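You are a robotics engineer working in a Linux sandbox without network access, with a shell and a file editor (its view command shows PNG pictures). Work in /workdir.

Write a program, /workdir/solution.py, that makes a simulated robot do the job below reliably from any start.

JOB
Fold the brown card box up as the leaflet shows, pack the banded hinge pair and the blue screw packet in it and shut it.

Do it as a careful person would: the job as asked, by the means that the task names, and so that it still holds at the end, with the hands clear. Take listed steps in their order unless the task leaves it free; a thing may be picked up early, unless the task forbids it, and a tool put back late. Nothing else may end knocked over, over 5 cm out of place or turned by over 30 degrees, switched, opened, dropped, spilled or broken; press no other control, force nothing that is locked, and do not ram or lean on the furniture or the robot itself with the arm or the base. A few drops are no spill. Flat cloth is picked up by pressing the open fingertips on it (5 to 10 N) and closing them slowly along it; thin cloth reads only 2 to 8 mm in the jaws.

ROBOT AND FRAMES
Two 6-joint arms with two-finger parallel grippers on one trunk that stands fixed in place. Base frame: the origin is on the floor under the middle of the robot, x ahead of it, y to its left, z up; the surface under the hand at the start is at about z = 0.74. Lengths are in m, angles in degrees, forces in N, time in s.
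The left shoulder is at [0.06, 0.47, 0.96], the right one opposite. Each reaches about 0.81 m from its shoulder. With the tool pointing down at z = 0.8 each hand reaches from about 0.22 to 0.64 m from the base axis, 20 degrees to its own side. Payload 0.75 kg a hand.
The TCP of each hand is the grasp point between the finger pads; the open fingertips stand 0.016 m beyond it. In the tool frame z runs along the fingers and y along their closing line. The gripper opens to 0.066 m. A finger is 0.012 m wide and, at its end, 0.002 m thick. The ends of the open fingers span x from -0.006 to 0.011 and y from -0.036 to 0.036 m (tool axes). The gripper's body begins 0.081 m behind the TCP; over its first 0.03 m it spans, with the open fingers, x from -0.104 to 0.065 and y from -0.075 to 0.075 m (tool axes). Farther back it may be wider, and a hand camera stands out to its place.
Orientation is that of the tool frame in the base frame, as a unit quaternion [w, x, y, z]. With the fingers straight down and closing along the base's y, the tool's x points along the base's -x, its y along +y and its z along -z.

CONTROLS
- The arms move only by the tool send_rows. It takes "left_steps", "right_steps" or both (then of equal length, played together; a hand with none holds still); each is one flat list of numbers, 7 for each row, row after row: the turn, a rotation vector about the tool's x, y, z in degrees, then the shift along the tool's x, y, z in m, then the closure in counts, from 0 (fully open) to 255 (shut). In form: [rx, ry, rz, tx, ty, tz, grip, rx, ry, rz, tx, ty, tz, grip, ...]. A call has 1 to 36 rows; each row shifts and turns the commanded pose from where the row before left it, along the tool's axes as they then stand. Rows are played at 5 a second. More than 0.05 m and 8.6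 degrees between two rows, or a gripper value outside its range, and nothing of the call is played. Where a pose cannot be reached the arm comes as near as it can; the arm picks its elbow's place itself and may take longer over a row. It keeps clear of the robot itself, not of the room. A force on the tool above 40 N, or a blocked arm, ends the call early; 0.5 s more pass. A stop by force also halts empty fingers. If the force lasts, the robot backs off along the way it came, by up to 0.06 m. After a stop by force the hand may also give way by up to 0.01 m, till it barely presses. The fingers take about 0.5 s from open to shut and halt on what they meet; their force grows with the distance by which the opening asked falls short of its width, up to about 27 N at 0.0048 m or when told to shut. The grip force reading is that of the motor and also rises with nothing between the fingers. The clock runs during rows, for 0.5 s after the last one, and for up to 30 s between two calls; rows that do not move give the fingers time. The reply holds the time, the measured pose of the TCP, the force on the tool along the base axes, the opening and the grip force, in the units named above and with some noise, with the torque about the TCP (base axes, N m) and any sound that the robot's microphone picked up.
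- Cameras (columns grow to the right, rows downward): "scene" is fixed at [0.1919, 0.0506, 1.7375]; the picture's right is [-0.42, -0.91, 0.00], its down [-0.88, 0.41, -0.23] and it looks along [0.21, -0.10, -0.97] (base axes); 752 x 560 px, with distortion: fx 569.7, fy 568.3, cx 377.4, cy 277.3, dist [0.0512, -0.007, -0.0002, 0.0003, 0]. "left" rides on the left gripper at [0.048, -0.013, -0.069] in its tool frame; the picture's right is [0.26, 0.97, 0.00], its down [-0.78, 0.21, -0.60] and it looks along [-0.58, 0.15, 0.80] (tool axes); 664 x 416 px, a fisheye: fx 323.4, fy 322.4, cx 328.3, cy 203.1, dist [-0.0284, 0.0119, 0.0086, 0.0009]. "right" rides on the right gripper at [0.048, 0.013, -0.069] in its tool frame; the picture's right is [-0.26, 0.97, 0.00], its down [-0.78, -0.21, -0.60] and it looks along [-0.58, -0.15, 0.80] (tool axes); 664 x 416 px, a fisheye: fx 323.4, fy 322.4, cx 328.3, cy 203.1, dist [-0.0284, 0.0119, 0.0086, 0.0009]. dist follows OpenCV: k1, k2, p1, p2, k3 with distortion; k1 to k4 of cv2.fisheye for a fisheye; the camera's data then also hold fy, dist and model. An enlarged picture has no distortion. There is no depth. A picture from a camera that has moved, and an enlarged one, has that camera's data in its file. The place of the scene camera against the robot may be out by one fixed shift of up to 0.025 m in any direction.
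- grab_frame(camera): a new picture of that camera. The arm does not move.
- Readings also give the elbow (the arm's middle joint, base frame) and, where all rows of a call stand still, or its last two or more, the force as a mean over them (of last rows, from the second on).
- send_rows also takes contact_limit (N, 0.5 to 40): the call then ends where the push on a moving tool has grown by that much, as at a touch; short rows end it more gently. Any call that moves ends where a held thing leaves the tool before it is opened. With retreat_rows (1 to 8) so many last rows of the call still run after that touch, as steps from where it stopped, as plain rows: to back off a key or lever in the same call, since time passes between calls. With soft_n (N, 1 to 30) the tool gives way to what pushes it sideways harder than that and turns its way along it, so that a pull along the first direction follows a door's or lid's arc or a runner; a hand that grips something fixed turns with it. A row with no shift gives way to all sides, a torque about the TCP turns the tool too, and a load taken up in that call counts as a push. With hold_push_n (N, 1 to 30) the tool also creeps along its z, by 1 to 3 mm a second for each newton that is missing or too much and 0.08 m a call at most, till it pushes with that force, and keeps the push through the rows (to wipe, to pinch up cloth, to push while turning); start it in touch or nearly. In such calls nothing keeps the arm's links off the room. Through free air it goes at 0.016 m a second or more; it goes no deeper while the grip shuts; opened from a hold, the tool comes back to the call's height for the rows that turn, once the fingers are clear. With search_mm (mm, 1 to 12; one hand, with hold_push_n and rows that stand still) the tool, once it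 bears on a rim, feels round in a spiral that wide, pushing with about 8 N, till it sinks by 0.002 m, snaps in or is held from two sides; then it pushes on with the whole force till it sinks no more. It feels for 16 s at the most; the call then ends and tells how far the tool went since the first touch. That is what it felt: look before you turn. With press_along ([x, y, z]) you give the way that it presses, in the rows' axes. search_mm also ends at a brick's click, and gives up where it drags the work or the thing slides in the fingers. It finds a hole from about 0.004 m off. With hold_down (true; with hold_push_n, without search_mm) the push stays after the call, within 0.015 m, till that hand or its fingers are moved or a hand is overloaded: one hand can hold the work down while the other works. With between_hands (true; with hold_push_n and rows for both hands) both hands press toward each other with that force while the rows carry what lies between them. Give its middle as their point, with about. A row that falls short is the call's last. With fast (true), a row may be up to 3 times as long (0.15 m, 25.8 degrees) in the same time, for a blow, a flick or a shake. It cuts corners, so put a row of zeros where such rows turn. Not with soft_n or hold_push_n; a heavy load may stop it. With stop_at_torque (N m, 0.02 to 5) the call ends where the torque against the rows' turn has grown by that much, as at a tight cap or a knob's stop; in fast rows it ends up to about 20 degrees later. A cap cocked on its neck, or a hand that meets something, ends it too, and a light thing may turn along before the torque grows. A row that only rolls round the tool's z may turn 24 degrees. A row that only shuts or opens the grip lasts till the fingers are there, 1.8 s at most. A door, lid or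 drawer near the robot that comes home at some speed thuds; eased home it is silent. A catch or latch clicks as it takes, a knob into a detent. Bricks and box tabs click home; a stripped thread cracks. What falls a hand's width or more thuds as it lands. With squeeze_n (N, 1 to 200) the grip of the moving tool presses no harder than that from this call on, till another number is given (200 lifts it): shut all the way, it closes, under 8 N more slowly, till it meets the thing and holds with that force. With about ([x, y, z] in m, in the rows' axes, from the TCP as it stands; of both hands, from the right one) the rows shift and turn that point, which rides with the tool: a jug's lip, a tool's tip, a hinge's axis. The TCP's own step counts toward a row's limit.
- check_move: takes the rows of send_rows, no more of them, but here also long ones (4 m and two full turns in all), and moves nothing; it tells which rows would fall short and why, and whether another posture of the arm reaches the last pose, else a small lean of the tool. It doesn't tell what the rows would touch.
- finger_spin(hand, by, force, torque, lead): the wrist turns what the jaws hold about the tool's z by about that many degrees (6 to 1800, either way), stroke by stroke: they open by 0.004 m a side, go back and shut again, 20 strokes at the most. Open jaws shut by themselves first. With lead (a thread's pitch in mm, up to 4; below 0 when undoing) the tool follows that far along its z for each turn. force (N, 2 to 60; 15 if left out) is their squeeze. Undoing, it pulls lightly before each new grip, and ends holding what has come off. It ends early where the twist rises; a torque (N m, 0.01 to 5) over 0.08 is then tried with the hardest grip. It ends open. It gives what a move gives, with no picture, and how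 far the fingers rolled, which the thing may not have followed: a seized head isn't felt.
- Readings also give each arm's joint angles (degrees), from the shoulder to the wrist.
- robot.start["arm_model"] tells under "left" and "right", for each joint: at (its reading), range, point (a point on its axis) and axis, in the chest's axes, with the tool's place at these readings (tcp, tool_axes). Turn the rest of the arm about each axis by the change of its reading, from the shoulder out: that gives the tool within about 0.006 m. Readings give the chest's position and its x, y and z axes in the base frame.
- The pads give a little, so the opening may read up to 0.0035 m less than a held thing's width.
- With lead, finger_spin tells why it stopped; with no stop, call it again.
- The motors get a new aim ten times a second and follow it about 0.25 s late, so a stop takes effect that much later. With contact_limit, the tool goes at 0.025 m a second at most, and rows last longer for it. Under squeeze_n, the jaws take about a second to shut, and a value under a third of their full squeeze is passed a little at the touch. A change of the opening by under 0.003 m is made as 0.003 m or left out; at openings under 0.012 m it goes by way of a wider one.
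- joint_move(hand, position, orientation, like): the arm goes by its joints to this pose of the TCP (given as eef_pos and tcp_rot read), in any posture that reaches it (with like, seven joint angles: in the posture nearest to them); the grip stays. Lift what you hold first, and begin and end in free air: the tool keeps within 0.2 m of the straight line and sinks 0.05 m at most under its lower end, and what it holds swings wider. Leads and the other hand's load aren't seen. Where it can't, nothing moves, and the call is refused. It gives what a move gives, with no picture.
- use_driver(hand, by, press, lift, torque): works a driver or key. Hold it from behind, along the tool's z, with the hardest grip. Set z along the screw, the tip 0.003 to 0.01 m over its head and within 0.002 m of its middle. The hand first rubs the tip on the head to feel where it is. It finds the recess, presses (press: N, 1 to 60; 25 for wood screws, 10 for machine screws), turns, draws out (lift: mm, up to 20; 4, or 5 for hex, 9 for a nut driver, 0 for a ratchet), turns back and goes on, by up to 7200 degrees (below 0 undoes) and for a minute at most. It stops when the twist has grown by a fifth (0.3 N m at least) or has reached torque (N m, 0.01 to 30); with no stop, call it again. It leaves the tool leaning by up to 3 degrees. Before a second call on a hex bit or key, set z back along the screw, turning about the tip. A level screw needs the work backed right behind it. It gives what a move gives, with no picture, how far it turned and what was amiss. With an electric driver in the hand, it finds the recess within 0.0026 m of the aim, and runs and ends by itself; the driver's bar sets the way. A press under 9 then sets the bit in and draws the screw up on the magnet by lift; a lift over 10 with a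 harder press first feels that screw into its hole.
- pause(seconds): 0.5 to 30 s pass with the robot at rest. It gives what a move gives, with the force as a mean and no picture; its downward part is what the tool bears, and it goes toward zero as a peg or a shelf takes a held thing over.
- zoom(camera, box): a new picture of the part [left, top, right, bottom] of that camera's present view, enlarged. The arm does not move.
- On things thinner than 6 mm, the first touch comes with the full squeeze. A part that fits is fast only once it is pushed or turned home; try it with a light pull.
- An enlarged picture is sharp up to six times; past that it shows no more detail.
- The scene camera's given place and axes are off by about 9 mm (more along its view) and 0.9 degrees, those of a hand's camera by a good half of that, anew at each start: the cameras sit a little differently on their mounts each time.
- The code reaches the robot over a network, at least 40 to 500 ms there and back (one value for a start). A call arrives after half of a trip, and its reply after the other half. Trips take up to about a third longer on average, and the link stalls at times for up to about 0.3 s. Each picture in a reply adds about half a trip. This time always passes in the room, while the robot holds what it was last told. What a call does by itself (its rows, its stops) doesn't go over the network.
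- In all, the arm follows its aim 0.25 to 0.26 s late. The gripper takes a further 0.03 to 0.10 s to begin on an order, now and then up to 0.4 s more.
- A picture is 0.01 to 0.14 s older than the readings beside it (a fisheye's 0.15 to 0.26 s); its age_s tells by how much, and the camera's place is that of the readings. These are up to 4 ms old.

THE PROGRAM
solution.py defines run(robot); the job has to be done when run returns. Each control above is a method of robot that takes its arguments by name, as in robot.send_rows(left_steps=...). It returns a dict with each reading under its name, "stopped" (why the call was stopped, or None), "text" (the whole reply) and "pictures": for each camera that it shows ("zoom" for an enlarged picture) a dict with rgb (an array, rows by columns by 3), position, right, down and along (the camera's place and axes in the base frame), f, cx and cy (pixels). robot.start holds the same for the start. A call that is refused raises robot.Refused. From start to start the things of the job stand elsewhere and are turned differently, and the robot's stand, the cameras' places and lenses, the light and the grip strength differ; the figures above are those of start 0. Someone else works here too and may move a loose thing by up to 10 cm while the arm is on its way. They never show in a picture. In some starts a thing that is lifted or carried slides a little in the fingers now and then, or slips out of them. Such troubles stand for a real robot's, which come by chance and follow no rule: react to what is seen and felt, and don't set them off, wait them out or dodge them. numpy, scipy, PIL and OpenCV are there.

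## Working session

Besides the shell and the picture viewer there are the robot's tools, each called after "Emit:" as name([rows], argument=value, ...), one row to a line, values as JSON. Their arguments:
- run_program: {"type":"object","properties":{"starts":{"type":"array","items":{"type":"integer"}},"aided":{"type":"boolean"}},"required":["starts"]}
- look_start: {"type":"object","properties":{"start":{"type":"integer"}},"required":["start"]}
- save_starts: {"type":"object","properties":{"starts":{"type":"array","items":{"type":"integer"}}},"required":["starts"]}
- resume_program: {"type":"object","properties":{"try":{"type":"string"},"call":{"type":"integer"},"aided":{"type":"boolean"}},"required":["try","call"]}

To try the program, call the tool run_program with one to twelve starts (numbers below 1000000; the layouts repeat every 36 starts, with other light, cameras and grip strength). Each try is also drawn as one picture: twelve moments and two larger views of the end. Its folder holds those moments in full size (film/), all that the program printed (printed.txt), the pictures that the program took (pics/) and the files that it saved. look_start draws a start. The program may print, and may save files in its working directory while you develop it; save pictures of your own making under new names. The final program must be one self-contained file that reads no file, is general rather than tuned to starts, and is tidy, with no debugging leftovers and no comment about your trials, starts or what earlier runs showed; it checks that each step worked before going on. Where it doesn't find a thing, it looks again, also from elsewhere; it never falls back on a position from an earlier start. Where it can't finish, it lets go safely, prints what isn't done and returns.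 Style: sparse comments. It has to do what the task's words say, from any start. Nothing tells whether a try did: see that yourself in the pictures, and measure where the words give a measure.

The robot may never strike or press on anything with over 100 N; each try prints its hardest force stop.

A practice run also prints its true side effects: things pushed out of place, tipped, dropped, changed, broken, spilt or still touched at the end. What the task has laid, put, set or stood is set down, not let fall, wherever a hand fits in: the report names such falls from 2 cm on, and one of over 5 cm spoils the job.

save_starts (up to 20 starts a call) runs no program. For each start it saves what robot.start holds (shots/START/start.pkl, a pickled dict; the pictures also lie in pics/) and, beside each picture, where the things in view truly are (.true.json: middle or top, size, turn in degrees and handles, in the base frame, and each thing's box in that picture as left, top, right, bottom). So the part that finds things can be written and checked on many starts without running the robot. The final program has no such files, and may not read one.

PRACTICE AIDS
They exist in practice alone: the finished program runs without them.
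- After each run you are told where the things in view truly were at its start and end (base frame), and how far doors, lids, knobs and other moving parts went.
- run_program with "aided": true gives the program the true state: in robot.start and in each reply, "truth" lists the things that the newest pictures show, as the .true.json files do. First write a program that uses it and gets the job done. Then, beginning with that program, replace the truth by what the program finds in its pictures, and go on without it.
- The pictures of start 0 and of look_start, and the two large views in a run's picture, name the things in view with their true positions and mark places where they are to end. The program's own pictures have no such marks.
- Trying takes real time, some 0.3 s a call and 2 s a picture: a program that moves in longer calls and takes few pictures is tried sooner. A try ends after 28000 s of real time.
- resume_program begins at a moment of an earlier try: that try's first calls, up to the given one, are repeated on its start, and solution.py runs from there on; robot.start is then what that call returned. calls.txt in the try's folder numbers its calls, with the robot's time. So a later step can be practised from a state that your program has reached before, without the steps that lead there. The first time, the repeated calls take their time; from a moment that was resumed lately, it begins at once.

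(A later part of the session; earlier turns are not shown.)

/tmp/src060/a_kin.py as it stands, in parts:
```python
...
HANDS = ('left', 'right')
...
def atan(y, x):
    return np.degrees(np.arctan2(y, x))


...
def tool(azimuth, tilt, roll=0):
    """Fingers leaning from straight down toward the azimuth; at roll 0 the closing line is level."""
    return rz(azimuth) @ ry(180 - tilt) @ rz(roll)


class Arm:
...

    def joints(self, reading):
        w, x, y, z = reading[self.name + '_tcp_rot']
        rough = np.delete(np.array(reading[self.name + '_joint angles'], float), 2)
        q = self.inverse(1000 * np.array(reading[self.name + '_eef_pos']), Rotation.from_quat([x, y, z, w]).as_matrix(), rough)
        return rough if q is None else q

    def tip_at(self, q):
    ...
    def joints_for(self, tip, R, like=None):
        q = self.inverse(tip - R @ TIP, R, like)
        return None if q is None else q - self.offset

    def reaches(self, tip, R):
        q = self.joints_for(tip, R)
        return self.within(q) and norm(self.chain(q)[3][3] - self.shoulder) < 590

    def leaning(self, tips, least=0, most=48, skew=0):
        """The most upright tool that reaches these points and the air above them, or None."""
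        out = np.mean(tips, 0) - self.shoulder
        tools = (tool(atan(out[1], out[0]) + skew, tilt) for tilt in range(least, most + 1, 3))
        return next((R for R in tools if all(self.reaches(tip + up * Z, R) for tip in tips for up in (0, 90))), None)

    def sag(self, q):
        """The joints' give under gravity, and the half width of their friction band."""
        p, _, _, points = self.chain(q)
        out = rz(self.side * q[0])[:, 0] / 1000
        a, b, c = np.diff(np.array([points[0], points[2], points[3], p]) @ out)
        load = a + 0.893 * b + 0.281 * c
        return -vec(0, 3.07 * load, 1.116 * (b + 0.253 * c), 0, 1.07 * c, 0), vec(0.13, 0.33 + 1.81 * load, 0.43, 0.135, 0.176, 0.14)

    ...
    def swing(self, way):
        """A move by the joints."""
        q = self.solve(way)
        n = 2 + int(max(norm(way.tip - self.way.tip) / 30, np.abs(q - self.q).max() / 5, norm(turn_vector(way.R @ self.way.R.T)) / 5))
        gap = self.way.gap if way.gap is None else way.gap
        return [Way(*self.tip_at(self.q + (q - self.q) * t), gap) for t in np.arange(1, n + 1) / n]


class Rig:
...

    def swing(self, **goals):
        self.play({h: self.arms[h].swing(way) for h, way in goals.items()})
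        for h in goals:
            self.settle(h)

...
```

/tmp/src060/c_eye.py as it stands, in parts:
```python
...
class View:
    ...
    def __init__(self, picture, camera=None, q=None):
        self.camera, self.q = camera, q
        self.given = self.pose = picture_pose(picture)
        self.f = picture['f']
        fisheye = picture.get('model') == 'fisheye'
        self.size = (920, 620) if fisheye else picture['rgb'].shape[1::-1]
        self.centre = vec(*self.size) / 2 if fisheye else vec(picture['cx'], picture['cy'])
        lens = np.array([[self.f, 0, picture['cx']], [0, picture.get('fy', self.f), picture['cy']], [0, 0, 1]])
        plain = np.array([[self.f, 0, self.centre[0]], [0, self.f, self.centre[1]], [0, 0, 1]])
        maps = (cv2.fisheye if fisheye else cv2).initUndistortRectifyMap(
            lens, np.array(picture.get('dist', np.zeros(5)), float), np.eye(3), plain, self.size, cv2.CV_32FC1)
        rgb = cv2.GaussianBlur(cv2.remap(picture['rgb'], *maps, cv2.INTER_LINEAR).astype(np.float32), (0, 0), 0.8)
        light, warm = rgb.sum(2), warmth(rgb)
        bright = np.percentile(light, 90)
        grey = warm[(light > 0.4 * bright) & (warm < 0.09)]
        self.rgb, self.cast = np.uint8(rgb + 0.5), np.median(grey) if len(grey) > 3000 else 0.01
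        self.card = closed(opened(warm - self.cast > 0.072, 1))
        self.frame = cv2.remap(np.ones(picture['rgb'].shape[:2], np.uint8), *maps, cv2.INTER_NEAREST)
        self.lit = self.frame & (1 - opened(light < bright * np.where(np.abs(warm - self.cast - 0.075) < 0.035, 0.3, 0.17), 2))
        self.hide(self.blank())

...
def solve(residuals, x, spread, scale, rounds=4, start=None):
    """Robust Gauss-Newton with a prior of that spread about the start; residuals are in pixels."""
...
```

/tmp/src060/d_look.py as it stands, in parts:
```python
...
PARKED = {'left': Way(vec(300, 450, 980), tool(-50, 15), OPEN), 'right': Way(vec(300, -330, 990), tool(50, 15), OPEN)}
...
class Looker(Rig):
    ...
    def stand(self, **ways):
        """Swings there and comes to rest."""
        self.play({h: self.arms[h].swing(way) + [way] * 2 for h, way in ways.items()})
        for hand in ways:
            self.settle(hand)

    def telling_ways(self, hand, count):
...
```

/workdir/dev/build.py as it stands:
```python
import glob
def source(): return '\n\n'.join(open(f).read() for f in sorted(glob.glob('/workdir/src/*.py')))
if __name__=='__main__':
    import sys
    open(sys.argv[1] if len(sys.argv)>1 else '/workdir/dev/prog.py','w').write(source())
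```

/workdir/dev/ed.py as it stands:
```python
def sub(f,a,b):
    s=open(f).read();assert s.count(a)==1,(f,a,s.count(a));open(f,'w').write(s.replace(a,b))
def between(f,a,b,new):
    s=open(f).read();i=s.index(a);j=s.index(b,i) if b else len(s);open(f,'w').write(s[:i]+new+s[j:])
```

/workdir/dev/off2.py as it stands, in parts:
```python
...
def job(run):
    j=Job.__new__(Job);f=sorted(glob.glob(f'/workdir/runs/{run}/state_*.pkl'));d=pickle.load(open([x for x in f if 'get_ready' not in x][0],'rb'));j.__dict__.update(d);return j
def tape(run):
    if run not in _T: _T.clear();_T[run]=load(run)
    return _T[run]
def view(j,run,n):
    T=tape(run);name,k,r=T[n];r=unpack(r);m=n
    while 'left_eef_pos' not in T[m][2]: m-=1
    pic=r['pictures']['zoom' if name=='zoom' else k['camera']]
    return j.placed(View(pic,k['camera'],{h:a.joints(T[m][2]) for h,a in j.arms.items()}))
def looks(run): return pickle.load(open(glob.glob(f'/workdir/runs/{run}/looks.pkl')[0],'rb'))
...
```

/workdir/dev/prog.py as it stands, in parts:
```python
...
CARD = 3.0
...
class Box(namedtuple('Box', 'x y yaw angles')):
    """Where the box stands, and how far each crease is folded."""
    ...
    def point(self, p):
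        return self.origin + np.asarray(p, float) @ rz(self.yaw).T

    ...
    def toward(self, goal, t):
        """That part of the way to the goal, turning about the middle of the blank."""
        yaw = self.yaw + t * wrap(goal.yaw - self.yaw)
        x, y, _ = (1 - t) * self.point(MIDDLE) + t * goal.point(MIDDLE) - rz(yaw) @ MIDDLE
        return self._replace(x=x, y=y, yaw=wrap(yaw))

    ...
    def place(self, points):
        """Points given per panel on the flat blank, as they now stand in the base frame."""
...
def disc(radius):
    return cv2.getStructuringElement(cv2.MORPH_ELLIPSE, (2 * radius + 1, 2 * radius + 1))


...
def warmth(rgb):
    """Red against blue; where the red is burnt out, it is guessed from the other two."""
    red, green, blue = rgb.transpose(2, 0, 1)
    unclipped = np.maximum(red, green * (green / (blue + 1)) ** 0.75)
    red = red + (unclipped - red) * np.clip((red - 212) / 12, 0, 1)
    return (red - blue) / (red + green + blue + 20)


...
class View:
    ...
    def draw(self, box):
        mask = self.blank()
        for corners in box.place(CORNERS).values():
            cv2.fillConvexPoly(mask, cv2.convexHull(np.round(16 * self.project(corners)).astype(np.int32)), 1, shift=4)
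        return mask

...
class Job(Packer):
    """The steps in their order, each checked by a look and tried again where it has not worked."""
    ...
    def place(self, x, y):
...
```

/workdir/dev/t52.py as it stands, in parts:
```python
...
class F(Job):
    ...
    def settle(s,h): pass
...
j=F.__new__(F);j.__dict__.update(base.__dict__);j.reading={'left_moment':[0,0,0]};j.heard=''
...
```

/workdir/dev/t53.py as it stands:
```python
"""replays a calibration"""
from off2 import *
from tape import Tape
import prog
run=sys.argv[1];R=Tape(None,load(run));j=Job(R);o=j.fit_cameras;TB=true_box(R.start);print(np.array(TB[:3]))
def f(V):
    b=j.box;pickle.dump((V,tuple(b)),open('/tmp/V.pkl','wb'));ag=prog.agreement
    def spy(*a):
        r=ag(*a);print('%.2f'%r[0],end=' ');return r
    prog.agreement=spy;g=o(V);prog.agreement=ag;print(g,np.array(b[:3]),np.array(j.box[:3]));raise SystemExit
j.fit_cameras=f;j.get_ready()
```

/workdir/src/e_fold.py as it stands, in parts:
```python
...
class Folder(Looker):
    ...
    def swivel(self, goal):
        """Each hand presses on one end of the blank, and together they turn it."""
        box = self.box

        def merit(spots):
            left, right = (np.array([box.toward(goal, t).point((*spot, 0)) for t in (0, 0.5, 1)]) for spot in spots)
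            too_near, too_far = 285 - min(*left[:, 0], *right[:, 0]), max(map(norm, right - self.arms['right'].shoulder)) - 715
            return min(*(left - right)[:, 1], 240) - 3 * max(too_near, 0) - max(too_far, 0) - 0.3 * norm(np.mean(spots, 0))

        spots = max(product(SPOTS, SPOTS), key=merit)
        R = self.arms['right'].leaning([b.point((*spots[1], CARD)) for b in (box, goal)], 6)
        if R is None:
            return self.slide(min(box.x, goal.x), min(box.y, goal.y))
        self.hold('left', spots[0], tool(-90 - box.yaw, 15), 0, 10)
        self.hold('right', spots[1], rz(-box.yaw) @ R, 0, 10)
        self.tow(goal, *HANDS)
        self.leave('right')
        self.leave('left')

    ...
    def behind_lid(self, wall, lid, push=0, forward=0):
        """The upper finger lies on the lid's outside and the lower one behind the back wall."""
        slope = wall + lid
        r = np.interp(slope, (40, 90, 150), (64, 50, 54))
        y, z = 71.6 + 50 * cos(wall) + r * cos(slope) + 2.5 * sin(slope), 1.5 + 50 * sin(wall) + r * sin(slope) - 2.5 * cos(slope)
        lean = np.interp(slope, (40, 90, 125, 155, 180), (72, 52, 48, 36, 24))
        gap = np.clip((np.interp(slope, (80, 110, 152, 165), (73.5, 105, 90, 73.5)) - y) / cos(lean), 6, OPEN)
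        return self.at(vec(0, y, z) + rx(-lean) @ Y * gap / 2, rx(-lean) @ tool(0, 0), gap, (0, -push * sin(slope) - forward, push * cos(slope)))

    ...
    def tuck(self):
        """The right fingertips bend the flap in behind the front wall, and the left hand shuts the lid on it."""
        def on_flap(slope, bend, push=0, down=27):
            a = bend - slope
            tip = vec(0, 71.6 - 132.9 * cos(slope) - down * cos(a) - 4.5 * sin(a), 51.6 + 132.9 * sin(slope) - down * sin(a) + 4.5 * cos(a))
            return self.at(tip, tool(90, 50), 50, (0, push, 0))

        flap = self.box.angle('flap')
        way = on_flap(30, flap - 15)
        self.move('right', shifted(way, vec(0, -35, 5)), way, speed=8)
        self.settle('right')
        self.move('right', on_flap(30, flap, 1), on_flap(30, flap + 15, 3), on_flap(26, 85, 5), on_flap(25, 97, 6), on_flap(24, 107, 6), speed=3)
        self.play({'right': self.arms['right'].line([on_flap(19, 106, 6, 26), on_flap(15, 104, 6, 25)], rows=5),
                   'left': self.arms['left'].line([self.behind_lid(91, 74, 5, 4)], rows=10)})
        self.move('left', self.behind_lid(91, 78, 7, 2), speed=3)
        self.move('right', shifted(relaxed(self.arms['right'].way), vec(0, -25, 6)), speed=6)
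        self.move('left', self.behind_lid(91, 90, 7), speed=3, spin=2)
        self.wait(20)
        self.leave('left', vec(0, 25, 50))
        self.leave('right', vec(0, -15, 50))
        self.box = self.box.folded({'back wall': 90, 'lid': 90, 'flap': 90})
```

View /tmp/a.png

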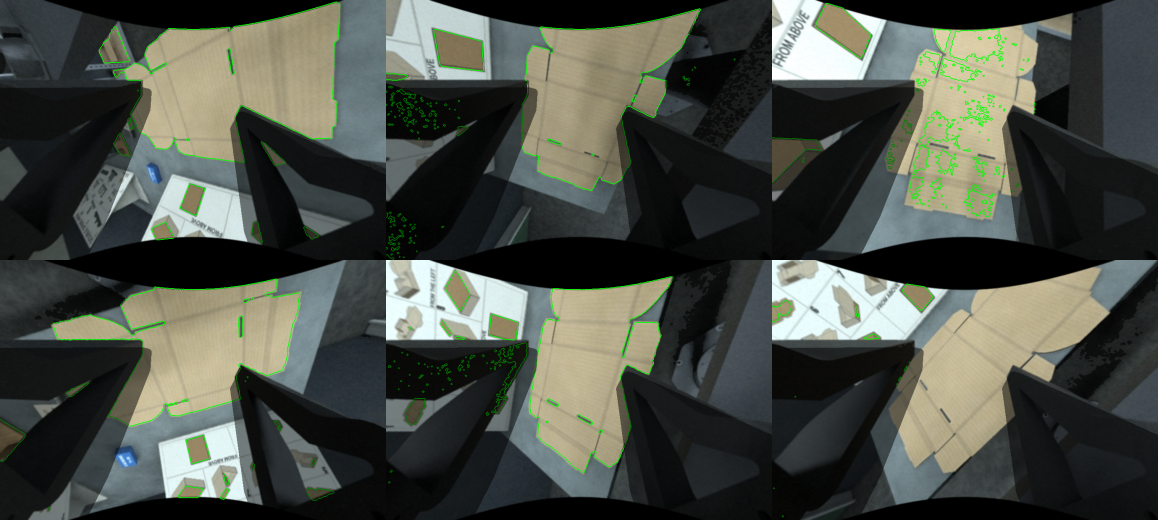

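```bash
cd /workdir/dev; cat > t54.py <<'EOF'
"""colour levels of card and table per camera"""
from off2 import *
out=[]
for f in sorted(glob.glob('/workdir/runs/0[56][1789]*/tape.pkl')):
    run=f.split('/')[3]
    try: j=job(run);Ls=looks(run)
    except Exception: continue
    T=tape(run)
    if T[1][0]=='start': continue
    for n,_,_,TB in Ls[::9]:
        for i in (n-2,n-1,n):
            v=view(j,run,i);m=v.draw(Box(*TB));rgb=np.float32(v.rgb);w=warmth(rgb)
            c=(cv2.erode(m,disc(9))>0)&(v.known>0);t=(cv2.dilate(m,disc(30))>0)&(cv2.dilate(m,disc(14))==0)&(v.known>0)
            if c.sum()>500 and t.sum()>500: out.append((run,v.camera,v.cast,*np.percentile(w[t],(50,75)),*np.percentile(w[c],(5,50)),T[i][2]['pictures'] and (run,i)))
pickle.dump(out,open('/tmp/lv.pkl','wb'))
A=np.array([o[2:7] for o in out]);print(len(A));np.set_printoptions(precision=3)
P=(0,1,5,50,95,99,100)
for name,x in(('table',A[:,1]),('cast-table',A[:,0]-A[:,1]),('card50',A[:,4]),('card50-table',A[:,4]-A[:,1]),('card5-table',A[:,3]-A[:,1]),('t75-table',A[:,2]-A[:,1])): print(name,np.percentile(x,P))
EOF
time python t54.py
```

```text
608
table [-0.038 -0.033 -0.019  0.017  0.047  0.061  0.071]
cast-table [-0.025 -0.016 -0.007 -0.     0.004  0.009  0.026]
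card50 [0.094 0.107 0.124 0.162 0.193 0.213 0.221]
card50-table [0.11  0.128 0.134 0.143 0.158 0.167 0.186]
card5-table [-0.181 -0.018  0.049  0.132  0.139  0.143  0.16 ]
t75-table [0.001 0.001 0.002 0.004 0.028 0.031 0.036]
real	0m49.781s
user	0m49.015s
sys	0m1.951s
```

```bash
cd /workdir; cat > /tmp/e.py <<'EOF'
import sys;sys.path.insert(0,'/workdir/dev')
from ed import *
f='/workdir/src/c_eye.py'
sub(f,'''        grey = warm[(light > 0.4 * bright) & (warm < 0.09)]
        self.rgb, self.cast = np.uint8(rgb + 0.5), np.median(grey) if len(grey) > 3000 else 0.01
''','''        grey = warm[(light > 0.4 * bright) & (np.abs(warm) < 0.09)]
        self.cast = np.median(grey[grey < np.percentile(grey, 10) + 0.05]) if len(grey) > 3000 else 0.01
        self.rgb = np.uint8(rgb + 0.5)
''')
f='/workdir/src/a_kin.py'
sub(f,'''        return rough if q is None else q
''','''        return rough if q is None or abs(rough[4]) < 4 else q
''')
sub(f,'''    def joints(self, reading):
''','''    def joints(self, reading):
        """The tool's pose is read more finely than the joints, but does not tell how a straight wrist is rolled."""
''')
between(f,'    def leaning(','    def sag(','''    def leaning(self, tips, least=0, most=48, skew=0):
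        """The most upright tool that reaches these points and the air above them with a bent wrist, or None."""
        def serves(R):
            return all(self.reaches(tip + up * Z, R) and self.joints_for(tip, R)[4] > 9 for tip in tips for up in (0, 90))

        out = np.mean(tips, 0) - self.shoulder
        return next(filter(serves, (tool(atan(out[1], out[0]) + skew, tilt) for tilt in range(least, most + 1, 3))), None)

''')
sub(f,'''    def swing(self, **goals):
        self.play({h: self.arms[h].swing(way) for h, way in goals.items()})
        for h in goals:
''','''    def swing(self, rest=0, **goals):
        """Moves by the joints; an arm that falls short goes on from where it is."""
        for last in (False, False, True):
            try:
                self.play({h: self.arms[h].swing(way) + [way] * rest for h, way in goals.items()})
                break
            except Upset:
                if last or self.reading['stopped']:
                    raise
        for h in goals:
''')
f='/workdir/src/d_look.py'
sub(f,'''        """Swings there and comes to rest."""
        self.play({h: self.arms[h].swing(way) + [way] * 2 for h, way in ways.items()})
        for hand in ways:
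            self.settle(hand)
''','''        self.swing(rest=2, **ways)
''')
f='/workdir/src/e_fold.py'
sub(f,"np.interp(slope, (40, 90, 125, 155, 180), (72, 52, 48, 36, 24))","np.interp(slope, (15, 42, 90, 125, 155, 180), (60, 71, 52, 48, 36, 24))")
EOF
python /tmp/e.py; python dev/build.py; cd dev; python t54.py | head -3; python t53.py 061_start149; cat > t55.py <<'EOF'
"""swivel planning"""
exec(open('t52.py').read().split("S={'far side'")[0])
j.look=lambda *a:None;j.g=0;o=[];sw=j.swivel;sl=j.slide
j.slide=lambda x,y:(o.append('slide'),sl(x,y))
def tow(goal,*H):
    p=j.play;q=[]
    def play(paths,**k):
        if 'right' in paths and len(H)>1: q.extend(j.arms['right'].solve(w)[4] for w in paths['right'])
        p(paths)
    j.play=play;Job.tow(j,goal,*H);del j.play
    if q: o.append('q5 %.0f'%min(q))
j.tow=tow;j.back_out=lambda:o.append('UPSET')
for b in((373,155,178),(373,155,-178),(423,286,-9),(304,280,17),(448,73,36),(367,87,-29),(434,248,-7),(536,225,-8),(480,300,20),(470,250,170),(440,200,90),(400,200,-90)):
    o.clear();j.d={h:0 for h in HANDS};j.m={h:(99,0) for h in HANDS}
    for h,a in j.arms.items(): a.way=PARKED[h];a.q=a.solve(a.way)
    j.box=Box(*b,{})
    try: j.place(400,178)
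    except Failed as e: o.append(str(e))
    print(b,*o)
EOF
python t55.py
```

```text
608
table [-0.038 -0.033 -0.019  0.017  0.047  0.061  0.071]
cast-table [-0.025 -0.019 -0.008 -0.001  0.003  0.006  0.021]
[373.4 155.4 177.8]
REPLAY DIFFERS at call 6
1.00 0.99 0.98 0.99 0.99 0.97 0.97 1.00 0.97 0.95 1.00 1.00 1.00 0.95 1.00 0.93 1.00 0.99 1.00 True [ 370.4  154.9 -182.2] [ 378.5  152.2 -182.3]
(373, 155, 178) q5 59 q5 24 q5 20 q5 34 q5 55
(373, 155, -178) q5 48 q5 21 q5 43 q5 45 q5 25
(423, 286, -9) slide q5 44
(304, 280, 17) q5 34
(448, 73, 36) q5 63
(367, 87, -29) q5 22
(434, 248, -7) q5 24
(536, 225, -8) q5 2
(480, 300, 20) slide q5 63
(470, 250, 170) q5 9 q5 33 q5 28 q5 43 q5 53
(440, 200, 90) q5 3 q5 43 q5 53
(400, 200, -90) q5 46 q5 37 q5 28
```

```bash
cd /workdir; cat > /tmp/e.py <<'EOF'
import sys;sys.path.insert(0,'/workdir/dev')
from ed import *
f='/workdir/src/e_fold.py'
sub(f,'''        R = self.arms['right'].leaning([b.point((*spots[1], CARD)) for b in (box, goal)], 6)
        if R is None:
''','''        tips = [box.toward(goal, t).point((*spots[1], CARD)) for t in np.linspace(0, 1, 7)]
        R = next((R for R in (self.arms['right'].leaning(tips, 6, skew=skew) for skew in (0, 20)) if R is not None), None)
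        if R is None:
''')
EOF
python /tmp/e.py; python dev/build.py; cd dev; python t55.py | tr '\n' ';'; cd ..; echo; sed -n '/^## shut/,/^630 /p' runs/061_start155/log.txt | cut -c1-110; for f in runs/0[56][891]*/log.txt; do grep -m3 -E '^[0-9]+ tuck' $f | tail -2 | head -1 | grep -oE '(flap|lid|bw)[0-9]+|F\[[^]]*\]' | tr '\n' ' '; echo -n '; '; done
```

```text
(373, 155, 178) q5 59 q5 25 q5 20 q5 34 q5 55;(373, 155, -178) q5 48 q5 21 q5 43 q5 45 q5 25;(423, 286, -9) slide q5 44;(304, 280, 17) q5 34;(448, 73, 36) q5 63;(367, 87, -29) q5 22;(434, 248, -7) q5 24;(536, 225, -8) slide q5 45;(480, 300, 20) slide q5 63;(470, 250, 170) q5 13 q5 33 q5 28 q5 43 q5 53;(440, 200, 90) q5 21 q5 43 q5 53;(400, 200, -90) q5 46 q5 37 q5 28;
## shut 617 t1589
618 lid_over/sw |r e[0,0,-1] F[4,3,-2] w50/0 |l e[-1,0,-1] F[3,1,1] w66/0 @363,29,-0.6
619 lid_over/mo |r e[1,-1,0] F[-2,-3,2] w50/0 @363,29,-0.6
620 lid_over/mo |r e[1,0,0] F[-2,-5,1] w50/0 fbe92 @363,90,-0.2
621 lid_over/sw |l e[0,-1,0] F[-3,-1,2] w9/0 @363,91,-0.3
622 lid_over/mo |l e[3,5,4] F[-9,11,21] w7/0 @363,91,-0.2
623 lid_over/mo |l e[1,1,2] F[-3,4,2] w49/0 nbe90 bw90 lid12 @363,91,-0.4
624 lid_over/mo |l e[1,0,0] F[-2,4,3] w66/0 lid59 @363,91,-0.4
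625 lid_over/mo |r e[-1,1,0] F[3,2,-3] w50/0 @363,91,-0.4
626 lid_over/mo |l e[1,0,1] F[-1,3,3] w66/0 lid65 @363,91,-0.4
627 tuck/mo |r e[-1,1,1] F[-3,-4,0] w50/0 @363,91,-0.2
628 tuck/mo |r e[2,1,6] F[-5,-12,5] w50/0 bw86 lid76 flap80 fbe89 @364,91,-0.4
629 tuck/tu |r e[4,7,22] F[-7,-22,19] w50/2 |l e[4,7,4] F[-11,24,22] w65/0 @366,94,-0.4
630 tuck/mo |l e[0,0,0] F[0,2,1] w66/0 flap73 @367,94,-0.8 !row 2 (left hand): the force on the tool passed it
F[-1,-5,0] flap104 ; F[-2,-5,3] bw85 lid68 flap97 ; F[-2,-7,2] flap109 ; F[-2,-6,2] flap108 ; F[-4,-15,6] bw86 lid76 flap81 ; F[-2,-6,3] flap98 lid70 bw85 ; ; F[-2,-8,1] bw85 lid71 flap99 ; F[-2,-6,2] flap109 lid65 ; F[-3,-8,2] bw85 lid72 flap99 ; ; ; F[-2,-8,2] bw88 lid68 flap109 ; F[-2,-5,2] bw85 lid69 flap97 ; F[-3,-6,2] bw84 lid68 flap97 ; F[-3,-6,2] flap109 ; F[-3,-6,2] flap110 ; F[-2,-6,2] lid71 bw86 flap101 ; F[-2,-6,2] bw85 lid70 flap106 ; F[-2,-7,2] bw86 lid70 flap100 ; F[-2,-6,2] bw88 lid67 flap107 ; F[-2,-6,2] bw85 flap99 lid70 ; F[-2,-7,1] flap109 ; ; F[-1,-6,2] bw85 lid71 flap101 ; F[-2,-7,2] flap103 lid67 ; F[-3,-7,2] bw85 lid71 flap97 ; F[-2,-7,2] bw88 lid67 flap105 ; F[-1,-5,2] lid64 flap106 ; F[-2,-8,2] flap99 lid72 bw85 ; ; F[-5,-12,5] bw86 lid76 flap80 ; F[-2,-8,3] bw85 lid73 flap99 ; ; F[-2,-5,3] bw86 lid66 flap100 ; ; F[-1,-7,2] bw85 lid73 flap99 ; 
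```

```bash
cd /workdir; cat > /tmp/e.py <<'EOF'
import sys;sys.path.insert(0,'/workdir/dev')
from ed import *
f='/workdir/src/e_fold.py'
sub(f,"def on_flap(slope, bend, push=0, down=27):","def on_flap(slope, bend, push=0, down=33):")
sub(f,"way = on_flap(30, flap - 15)","way = on_flap(28, flap - 18)")
sub(f,"on_flap(30, flap, 1), on_flap(30, flap + 15, 3), on_flap(26, 85, 5), on_flap(25, 97, 6), on_flap(24, 107, 6), speed=3)",
"on_flap(28, flap, 1), on_flap(28, flap + 15, 3), on_flap(27, 87, 5), on_flap(26, 98, 6, 31), on_flap(24, 107, 6, 29), speed=3)")
EOF
python /tmp/e.py; python dev/build.py; cat dev/res.py; grep -H '## shut' runs/061_start{155,191}/log.txt runs/058_start43/log.txt; python dev/res.py shut@061_start155:617 shut@061_start191:643 shut@058_start43:$(grep '## shut' runs/058_start43/log.txt | cut -d' ' -f3); cat dev/resume.txt
```

```text
"""res.py stage@run:call ... writes resume.txt"""
import sys;from tape import load
o=open('/workdir/dev/resume.txt','w')
for a in sys.argv[1:]:
    k,n=a.split(':');T=load(k.split('@')[1]);print(k,n,next(r[2]['t'] for r in T[int(n)::-1] if 't' in r[2]),T[int(n)][0],file=o)
o.close();print(open('/workdir/dev/resume.txt').read())
runs/061_start155/log.txt:## shut 617 t1589
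runs/061_start191/log.txt:## shut 643 t1788
runs/058_start43/log.txt:## shut 632 t2050
shut@061_start155 617 1589.1 grab_frame
shut@061_start191 643 1788.0 grab_frame
shut@058_start43 632 2049.9 grab_frame

shut@061_start155 617 1589.1 grab_frame
shut@061_start191 643 1788.0 grab_frame
shut@058_start43 632 2049.9 grab_frame
```

```bash
cd /workdir && ls && cat dev/resume.txt && cat solution.py | head -30 && wc -l src/*
```

```text
dev
pics
runs
shots
solution.py
src
start0
shut@061_start155 617 1589.1 grab_frame
shut@061_start191 643 1788.0 grab_frame
shut@058_start43 632 2049.9 grab_frame
import sys;sys.path.insert(0,'/workdir/dev')
from drive import *
def run(robot): drive(robot)
  325 src/a_kin.py
   85 src/b_box.py
  170 src/c_eye.py
  172 src/d_look.py
  350 src/e_fold.py
  309 src/f_items.py
  192 src/g_job.py
 1603 total
```

```bash
cd /workdir && cat src/g_job.py
```

```text
# ---------------------------------------------------------------- the job

def turning_place(yaw):
    return Box(*(vec(350, 170, 0) - rz(yaw) @ MIDDLE)[:2], yaw, {})


class Job(Packer):
    """The steps in their order, each checked by a look and tried again where it has not worked."""

    def attempt(self, *moves):
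        try:
            for move in moves:
                move()
        except Upset:
            self.back_out()

    def place(self, x, y):
        for _ in range(12):
            box = self.box
            if abs(box.yaw) > 45:
                self.attempt(lambda: self.swivel(turning_place(box.yaw - np.clip(box.yaw, -40, 40))))
            elif abs(box.yaw) > 5 and box.angle('front wall') < 15:
                self.attempt(lambda: self.swivel(Box(x, y, 0, box.angles)))
            elif norm((box.x - x, box.y - y)) > 12:
                self.attempt(lambda: self.slide(x, y))
            elif abs(box.yaw) > 8 and box.angle('front wall') > 80:
                self.attempt(self.square_tray)
            else:
                return
            self.look()
        raise Failed('the box does not slide to its place')

    def place_tray(self, x, y):
        """Near the robot, but so far on the table that a press on the floor cannot tip it."""
        farther = max(self.front_edge + 66 - x, 0)
        self.place(x + farther, y - 0.4 * farther)

    def raise_panel(self, name, x, y, least, *pressing):
        """A small rise is hard to see, so a stroke follows each lift and shows whether it has worked."""
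        for step in range(8):
            angle = self.box.angle(name)
            if angle >= least:
                return
            if angle < 28:
                self.place(x + 14 * (step % 3), y)
                self.attempt(lambda: self.lift_edge(name))
                self.box = self.box.folded({name: 19})
                self.look()
            self.attempt(lambda: self.stroke(name) if angle < 55 or not pressing else self.press_over(name, *pressing))
            self.look(name)
        raise Failed(f'the {name} does not stay up')

    def get_ready(self):
        for _ in range(3):
            self.park(*HANDS)
            self.find_blank()
            if self.calibrate():
                return
        raise Failed('the flat box is not found')

    def needed_room(self):
        """What the blank sweeps on its way to the work, and the work itself."""
        room = covered(vec(*product(*zip(WORK_LOW, WORK_HIGH))), self.bare)
        for t in np.linspace(0, 1, 13):
            box = self.box.toward(Box(410, 178, 0, {}), t) if abs(self.box.yaw) < 45 else turning_place(self.box.yaw * t)
            room |= cv2.dilate(self.under_box(box), disc(3 + round(8 * t)))
        return room

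    def clear_way(self):
        """Sets aside the things to pack where they lie in the way of the folding."""
        self.map_table()
        room = self.needed_room()
        for _ in range(7):
            todo = [kind for kind, item in self.items.items() if sample(room, item.space(1), 0).any()]
            if not todo:
                return
            for kind in todo:
                self.attempt(lambda: self.shift(self.find(kind), room))
                self.find(kind)
        raise Failed('there is no room for folding')

    def raise_sides(self):
        self.raise_panel('far side', 400, 178, 80, 40, 154, 30)
        self.raise_panel('near side', 405, 178, 80, 40, 154, 30)

    def fold_ears(self):
        """Pressing a side over leaves its ears bent back a little; one that is missed is sought farther in."""
        for side, x in (('far', -62), ('near', 62)):
            todo = {f'{side} {end} ear': cycle((-15, -15, 45, 85)) for end in ('front', 'back')}
            for step in range(6):
                self.place(398 - 4 * step, 180)
                self.attempt(lambda: self.hold('right', (x, -110), tool(90, 45), 20),
                             *[lambda ear=ear: self.fold_ear(ear, next(todo[ear])) for ear in todo], lambda: self.leave('right'))
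                self.look()
                todo = {ear: starts for ear, starts in todo.items() if not self.box.angle(ear)}
                if not todo:
                    break
            else:
                raise Failed(f'the {side} ears do not stay in')

    def hold_floor(self):
        self.hold('left', (0, 15), tool(-90, 46), 0)

    def fold_front(self):
        for step in range(6):
            if self.box.angle('inner wall') < 9:
                self.place(398, 178 + 11 * (step % 3))
                self.attempt(lambda: self.lift_edge('inner wall'))
                self.look('inner wall')
                if self.box.angle('inner wall') < 9:
                    continue
            self.place(398 - 4 * step, 200)
            self.attempt(self.hold_floor, self.scoop_front, lambda: self.leave('left'))
            self.look('front wall', 'inner wall')
            if self.box.angle('front wall') > 22:
                break
        else:
            raise Failed('the front wall does not come up')
        self.close_front()

    def close_front(self):
        for _ in range(5):
            self.place_tray(346, 144)
            self.heard = ''
            roll = self.roll_again if self.box.angle('inner wall') > 45 else self.roll_front
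            self.attempt(self.hold_floor, roll, self.pinch_front, self.lock_front)
            self.look('front wall')
            if self.box.angle('front wall') > (68 if 'click' in self.heard else 80):
                self.box = self.box.folded(LOCKED)
                return
        raise Failed('the front wall does not lock')

    def crease_lid(self):
        self.raise_panel('flap', 395, 50, 58)
        self.raise_panel('near wing', 405, 55, 90, 46, 165, 15)
        self.raise_panel('far wing', 385, 55, 90, 46, 165, 15)

    def raise_lid(self):
        for _ in range(3):
            self.place_tray(335, 55)
            self.attempt(lambda: self.hold('right', (-42, 36), tool(35, 19), 0), self.lift_lid, lambda: self.leave('right', Z * 70))
            self.look('back wall')
            if self.box.angle('back wall') > 26:
                return
        raise Failed('the back wall does not stay up')

    def pack(self):
        for kind in (HINGE, PACKET):
            for _ in range(8):
                self.look()
                item, hinge = self.find(kind), self.items[HINGE]
                if self.in_box(item):
                    break
                if self.upright(item):
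                    front = kind is HINGE or self.box.local(hinge.origin)[1] > 10
                    self.attempt(lambda: self.put_in(item, -21 if front else 35))
                else:
                    self.attempt(lambda: self.shift(item, self.under_box(self.box)))
            else:
                raise Failed(f'the {kind.name} is not in the box')

    def shut(self):
        for _ in range(3):
            self.attempt(self.lid_over, self.tuck)
            self.look('back wall', 'lid')
            if self.box.angle('lid') + self.box.angle('back wall') > 172:
                return
        raise Failed('the lid does not stay shut')


STEPS = {
    'find the flat box': Job.get_ready,
    'make room for folding': Job.clear_way,
    'raise the sides': Job.raise_sides,
    'turn the ears in': Job.fold_ears,
    'fold and lock the front wall': Job.fold_front,
    "crease the lid's flap and wings": Job.crease_lid,
    'raise the back wall': Job.raise_lid,
    'pack the hinge pair and the screw packet': Job.pack,
    'shut the lid': Job.shut}


def run(robot):
    job, todo = Job(robot), list(STEPS)
    try:
        while todo:
            STEPS[todo[0]](job)
            todo.pop(0)
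        print('The box is folded, packed and shut.')
    except (Failed, robot.Refused) as trouble:
        job.back_out()
        print(f"Stopped: {trouble}. Not done: {', '.join(todo)}.")
```

```bash
cd /workdir && python dev/build.py && cat dev/drive.py && grep -n "def lid_over" -A75 src/*.py | cut -d- -f3- | head -130
```

```text
"""Dev only: runs the job with a log of every move, and of the tracker's error against the truth."""
import sys,os,pickle,traceback;sys.path.insert(0,'/workdir/dev')
from aid2 import *
from tape import Count
import prog
LOG=None
def log(*a): print(*a,file=LOG,flush=True)
NAMES={HINGE:'banded hinge pair',PACKET:'blue screw packet'}
class Dev(Job):
    cheat=False;I={};bias=np.zeros(3);said={};seen='';T=None
    def note(s,r):
        super().note(r);s.seen+=r['text']+'\n';s.true(r)
    def true(s,r):
        s.I={**s.I,**{n:t for n,t in truth(r).items() if n in NAMES.values()}};b=true_box(r)
        if b: s.T=b._replace(angles={**(s.T.angles if s.T else {}),**b.angles})
    def play(s,paths,**k):
        try: super().play(paths,**k)
        except Upset as e: s.seen+='UPSET '+str(e)[:60]+'\n';raise
        finally:
            f=sys._getframe(1)
            while f.f_code.co_name in('move','swing','stand','park','come','leave','survey'): f=f.f_back
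            s.say(f'{f.f_code.co_name}/{sys._getframe(1).f_code.co_name[:2]}',*paths)
    def say(s,tag,*hs):
        r=s.reading
        odd=[l.replace('the held thing left the tool; the commanded pose is now the measured one','SLIP').replace('stopped in row','row')[:130] for l in s.seen.split('\n') if l.strip() and not l.startswith(('left_','right_','chest','t:','truth','left joints','right joints','stops so','hardest press'))];s.seen=''
        ch={n:v for n,v in (s.T.angles if s.T else {}).items() if abs(v-s.said.get(n,0))>2};s.said={**s.said,**ch}
        log(s.robot.n,tag,*[f"|{h[0]} e{s.miss(h).round().astype(int).tolist()} F{np.round(r[h+'_wrist_force']).astype(int).tolist()} w{s.gap(h):.0f}/{r[h+'_gripper_force']:.0f}".replace(', ',',') for h in hs],
            *[f'{short(n)}{v:.0f}' for n,v in ch.items()],*([f'@{s.T.x:.0f},{s.T.y:.0f},{s.T.yaw:.1f}'] if s.T else []),*['!'+x for x in odd])
    def view(s,*a,**k):
        v=super().view(*a,**k);s.true(s.robot.last);return v
    def look(s,*names,**k):
        before=s.box;super().look(*names,**k);T=s.T
        if T is None: log('LOOK',np.array(s.box[:3]),*[f'{short(n)}{s.box.angle(n):.0f}' for n in names]);return
        T=Box(*(s.bias+T[:3]),T.angles);e=np.array(s.box[:3])-T[:3];e[2]=wrap(e[2]);d={n:s.box.angle(n)-T.angle(n) for n in PANELS}
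        bad=np.abs(e).max()>6 or any(abs(d[n])>8 for n in names)
        log('LOOK',s.robot.n,'t%.0f'%s.reading['t'],e,*[f'{short(n)}{T.angle(n):.0f}{d[n]:+.0f}' for n in PANELS if n in names or abs(d[n])>12],'BAD'*int(bad),'agree %.2f'%agreement(s.views,s.box)[0])
        s.looks.append((s.robot.n,tuple(before),names,tuple(T)));pickle.dump(s.looks,open('looks.pkl','wb'))
        if s.cheat: s.box=T if bad else s.box.folded({n:T.angle(n) for n in d if abs(d[n])>12})
    def tell(s,tag,it):
        t=s.I.get(NAMES[it.kind]);log(tag,s.robot.n,it.kind.name[:5],np.array(it[1:]),*([np.array(it[1:3])-1000*np.array(t['centre'][:2]),'%.0f'%wrap(it.yaw-t['yaw'],180),'z%.0f tilt%s'%(1000*t['centre'][2],t.get('tilt'))] if t else []))
    def find(s,kind):
        it=super().find(kind);s.tell('FIND',it);return it
    def carry(s,item,posture,goal,down):
        log('CARRY',posture,'to',np.array(goal[1:]),'clear %.0f from %.0f'%(s.clearance(down),s.ease(item,posture)));super().carry(item,posture,goal,down)
    def drag(s,h,goal,W):
        a,b=W[0],W[-1]
        log('DRAG to',np.array(goal[1:]),'tool z',a.R[:,2],'clear %.0f %.0f'%(s.clearance(a,h),s.clearance(b,h)),h);super().drag(h,goal,W)
    def pick(s,item,posture):
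        g=super().pick(item,posture);t=s.I.get(NAMES[item.kind])
        if t: log('PICK moved',(g.tip-item.origin)[:2],'off',(g.tip[:2]-s.bias[:2]-1000*np.array(t['centre'][:2]))@rz(item.yaw)[:2,:2],'w%.0f'%s.gap('right'))
        return g
    def map_table(s):
        super().map_table()
        for it in s.items.values(): s.tell('MAP',it)
        cv2.imwrite('map.png',np.uint8(np.dstack([s.bare*200,s.needed_room()*150,(s.room==0)*255]))[::-1,::-1])
    def attempt(s,*m):
        def wrapped(f):
            try: f()
            except Upset as e: log('ATTEMPT',e);raise
        super().attempt(*[lambda f=f:wrapped(f) for f in m])
STAGES=['get_ready','clear_way','raise_sides','fold_ears','fold_front','crease_lid','raise_lid','pack','shut']
def drive(robot,cls=Dev,last=None,skip=(),extra=None):
    global LOG;LOG=open('log.txt','w');c=Count(robot);j=cls(c);j.looks=[];j.true(c.start);on=c.stage is None
    if not on:
        stage,run=c.stage.split('@');d=pickle.load(open(f'/workdir/runs/{run}/state_{stage}.pkl','rb'));j.__dict__.update(d);j.box=Box(*j.box)
    try:
        for name in STAGES:
            on=on or name==stage
            if not on or name in skip or not hasattr(j,name): continue
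            log('##',name,c.n,'t%.0f'%j.reading['t'])
            if j.box: pickle.dump({**{k:v for k,v in j.__dict__.items() if k not in('robot','views','I','reading','looks','heard')},'box':tuple(j.box)},open(f'state_{name}.pkl','wb'))
            getattr(j,name)()
            if name=='get_ready' and j.T: j.bias=wrap(np.array(j.box[:3])-j.T[:3])
            if name=='get_ready': log('CAL []',np.array(j.box[:3])-j.T[:3] if j.T else '','\n',*[a.offset for a in j.arms.values()])
            if name==last: break
        if extra: extra(j)
        print('DONE',name,'t%.0f'%j.reading['t'])
    except Failed as e: print('FAILED',name,e);log('FAILED',name,e)
    except Exception: print(traceback.format_exc()[-900:])
src/e_fold.py:316:    def lid_over(self):
        """The left hand brings the lid over, while the right one keeps the box from sliding."""
        wall, lid = self.box.angle('back wall'), self.box.angle('lid')
        self.come('right', self.at((0, -84, 40), tool(90, 44), 50), vec(0, -6, 90), 0)
        self.box = self.box._replace(y=max(self.box.y + 5, 92), yaw=0)
        self.move('right', self.at((0, -77, 38), tool(90, 44), 50), speed=3)
        way = self.behind_lid(wall - 3, lid - 8)
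        self.swing(left=shifted(way, vec(0, 125, 75)))
        self.move('left', shifted(way, vec(0, 100, 35)), way, speed=12)
        self.move('left', *[self.behind_lid(wall + (90 - wall) * t, lid + 8 * t, 2) for t in np.linspace(0, 1, 6)], speed=7, spin=3)
        self.move('left', *[self.behind_lid(91, a, 5, 2) for a in (20, 30, 38, 45, 50, 56) if a > min(lid + 8, 50)], speed=4, spin=3, squeeze_n=12)
        self.move('right', shifted(self.arms['right'].way, vec(0, -40, 25)), speed=8)
        self.move('left', self.behind_lid(91, 63, 5, 2), speed=3)

    def tuck(self):
        """The right fingertips bend the flap in behind the front wall, and the left hand shuts the lid on it."""
        def on_flap(slope, bend, push=0, down=33):
            a = bend - slope
            tip = vec(0, 71.6 - 132.9 * cos(slope) - down * cos(a) - 4.5 * sin(a), 51.6 + 132.9 * sin(slope) - down * sin(a) + 4.5 * cos(a))
            return self.at(tip, tool(90, 50), 50, (0, push, 0))

        flap = self.box.angle('flap')
        way = on_flap(28, flap - 18)
        self.move('right', shifted(way, vec(0, -35, 5)), way, speed=8)
        self.settle('right')
        self.move('right', on_flap(28, flap, 1), on_flap(28, flap + 15, 3), on_flap(27, 87, 5), on_flap(26, 98, 6, 31), on_flap(24, 107, 6, 29), speed=3)
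        self.play({'right': self.arms['right'].line([on_flap(19, 106, 6, 26), on_flap(15, 104, 6, 25)], rows=5),
                   'left': self.arms['left'].line([self.behind_lid(91, 74, 5, 4)], rows=10)})
        self.move('left', self.behind_lid(91, 78, 7, 2), speed=3)
        self.move('right', shifted(relaxed(self.arms['right'].way), vec(0, -25, 6)), speed=6)
        self.move('left', self.behind_lid(91, 90, 7), speed=3, spin=2)
        self.wait(20)
        self.leave('left', vec(0, 25, 50))
        self.leave('right', vec(0, -15, 50))
        self.box = self.box.folded({'back wall': 90, 'lid': 90, 'flap': 90})
```

Emit:
resume_program(try="061_start191", call=643, aided=true)

```text
start 191: the program ran to its end; ended at 1873 s after 22 calls; force stops 0; side effects: none; picture: runs/062_start191/film.png
truly, at the start (base frame, m): brown card box middle [0.434, 0.247, 0.741], turned -8.0 degrees; banded hinge pair middle [0.369, -0.03, 0.749], turned 105.0 degrees; brown card box inside top [0.435, 0.249, 0.743], turned -8.0 degrees; blue screw packet middle [0.584, -0.063, 0.751], turned 91.0 degrees; brown card box left side middle [0.324, 0.262, 0.741], turned to -0.0 degrees (shut 90.0, open 0.0); brown card box left front ear middle [0.311, 0.165, 0.741], turned to -0.0 degrees (shut 90.0, open 0.0); brass finial middle [0.424, -0.168, 0.769], turned -90.0 degrees; steel rod middle [0.487, -0.168, 0.809], turned -90.0 degrees; brown card box front wall middle [0.422, 0.152, 0.741], turned to -0.0 degrees (shut 90.0, open 0.0); brown card box wall top middle [0.418, 0.123, 0.741], turned to -0.0 degrees (shut 90.0, open 0.0); brown card box left back ear middle [0.336, 0.357, 0.741], turned to 0.0 degrees (shut 90.0, open 0.0); brown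 card box inner wall middle [0.414, 0.096, 0.741], turned to -0.0 degrees (shut 90.0, open 0.0); brown card box back wall middle [0.447, 0.343, 0.741], turned to -0.0 degrees (shut 90.0, open 0.0); brass tension collar middle [0.424, -0.228, 0.755], turned -90.0 degrees; black coil spring middle [0.487, -0.228, 0.791], turned -90.0 degrees; brown card box right side middle [0.545, 0.233, 0.741], turned to -0.0 degrees (shut 90.0, open 0.0)
truly, at the end (base frame, m): brown card box middle [0.363, 0.092, 0.741], turned 0.0 degrees; steel rod middle [0.487, -0.168, 0.809], turned -90.0 degrees; brass finial middle [0.424, -0.168, 0.769], turned -90.0 degrees; brass tension collar middle [0.424, -0.228, 0.755], turned -90.0 degrees; black coil spring middle [0.487, -0.228, 0.791], turned -90.0 degrees; brown card box wall top middle [0.363, 0.023, 0.792], turned to 79.5 degrees (shut 90.0, open 0.0); brown card box front wall middle [0.363, 0.02, 0.767], turned to 89.5 degrees (shut 90.0, open 0.0); brown card box left front ear middle [0.306, 0.023, 0.767], turned to 89.6 degrees (shut 90.0, open 0.0); brown card box inner wall middle [0.363, 0.027, 0.768], turned to 99.5 degrees (shut 90.0, open 0.0); brown card box lid flap middle [0.363, 0.031, 0.766], turned to 86.0 degrees (shut 90.0, open 0.0); parts board middle [0.489, -0.198, 0.765], turned -90.0 degrees; lugged wing middle [0.555, -0.204, 0.805], turned 90.0 degrees; brown card box right front ear middle [0.421, 0.023, 0.767], turned to 89.6 degrees (shut 90.0, open 0.0); brown card box lid middle [0.363, 0.098, 0.789], turned to 93.9 degrees (shut 90.0, open 0.0); brown card box left lid wing middle [0.284, 0.096, 0.77], turned to 99.4 degrees (shut 90.0, open 0.0); brown card box left side middle [0.276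, 0.091, 0.767], turned to 89.6 degrees (shut 90.0, open 0.0)
truly, parts that move: brown card box left side turns from 90 (shut) to 0 (open) degrees: -0 at the start, -0 to 151.1 on the way, 89.6 at the end; brown card box left front ear turns from 90 (shut) to 0 (open) degrees: -0 at the start, -46.3 to 150 on the way, 89.6 at the end; brown card box front wall turns from 90 (shut) to 0 (open) degrees: -0 at the start, -0.2 to 90.6 on the way, 89.5 at the end; brown card box wall top turns from 90 (shut) to 0 (open) degrees: -0 at the start, -0.2 to 82 on the way, 79.5 at the end; brown card box left back ear turns from 90 (shut) to 0 (open) degrees: 0 at the start, -46.3 to 150.6 on the way, 89.5 at the end; brown card box inner wall turns from 90 (shut) to 0 (open) degrees: -0 at the start, -0 to 129.3 on the way, 99.5 at the end; brown card box back wall turns from 90 (shut) to 0 (open) degrees: -0 at the start, -1.2 to 90.6 on the way, 88.2 at the end; brown card box right side turns from 90 (shut) to 0 (open) degrees: -0 at the start, -0 to 152.1 on the way, 88.7 at the end
DONE shut t1872
```

```bash
cd /workdir && cat runs/062_start191/log.txt | cut -c1-220
```

```text
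## shut 643 t1788
644 lid_over/sw |r e[-3,0,0] F[3,2,-2] w50/0 |l e[-3,2,-2] F[4,0,0] w66/0 @364,29,0.6
645 lid_over/mo |r e[1,1,1] F[-2,-2,2] w50/0 @364,29,0.6
646 lid_over/mo |r e[4,1,2] F[-2,-5,2] w50/0 @364,91,0.0
647 lid_over/sw |l e[2,-3,-1] F[-3,-1,1] w12/0 @364,92,0.1
648 lid_over/mo |l e[0,1,2] F[-3,1,2] w6/0 bw33 flap62 @364,92,0.0
649 lid_over/mo |l e[1,-1,1] F[-2,5,2] w49/0 bw91 lid15 @364,92,0.0
650 lid_over/mo |l e[0,1,0] F[-1,4,2] w66/0 lid58 @364,92,0.0
651 lid_over/mo |r e[1,2,2] F[2,2,-3] w50/0 @364,91,0.4
652 lid_over/mo |l e[-1,0,0] F[-1,3,3] w66/0 lid65 @364,91,0.4
653 tuck/mo |r e[1,2,2] F[-2,-2,1] w50/0 @364,91,0.4
654 tuck/mo |r e[3,3,6] F[0,-5,1] w50/0 lid68 flap108 @364,91,0.4
655 tuck/tu |r e[3,5,6] F[-1,-4,1] w50/0 |l e[0,0,2] F[-3,7,6] w66/0 lid73 flap116 @364,91,0.0
656 tuck/mo |l e[0,4,0] F[-2,6,6] w66/0 bw87 lid83 flap104 fbe89 @364,92,0.0
657 tuck/mo |r e[0,-1,-2] F[2,4,-3] w50/0 flap93 @363,93,0.4
658 tuck/mo |l e[-1,4,-1] F[0,0,4] w63/1 bw89 lid93 flap87 @363,92,0.0
660 tuck/mo |l e[2,1,1] F[3,-2,-2] w63/0 @363,92,0.0
661 tuck/mo |r e[0,-1,0] F[2,2,-3] w50/0 @363,92,0.0
662 look/sw |l e[-2,1,2] F[4,1,0] w66/0 |r e[1,-1,3] F[2,0,-2] w66/0 @363,92,0.0
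LOOK 665 t1872 [-0.1  0.5 -0.1] bw88+2 lid94-6  agree 0.99
```

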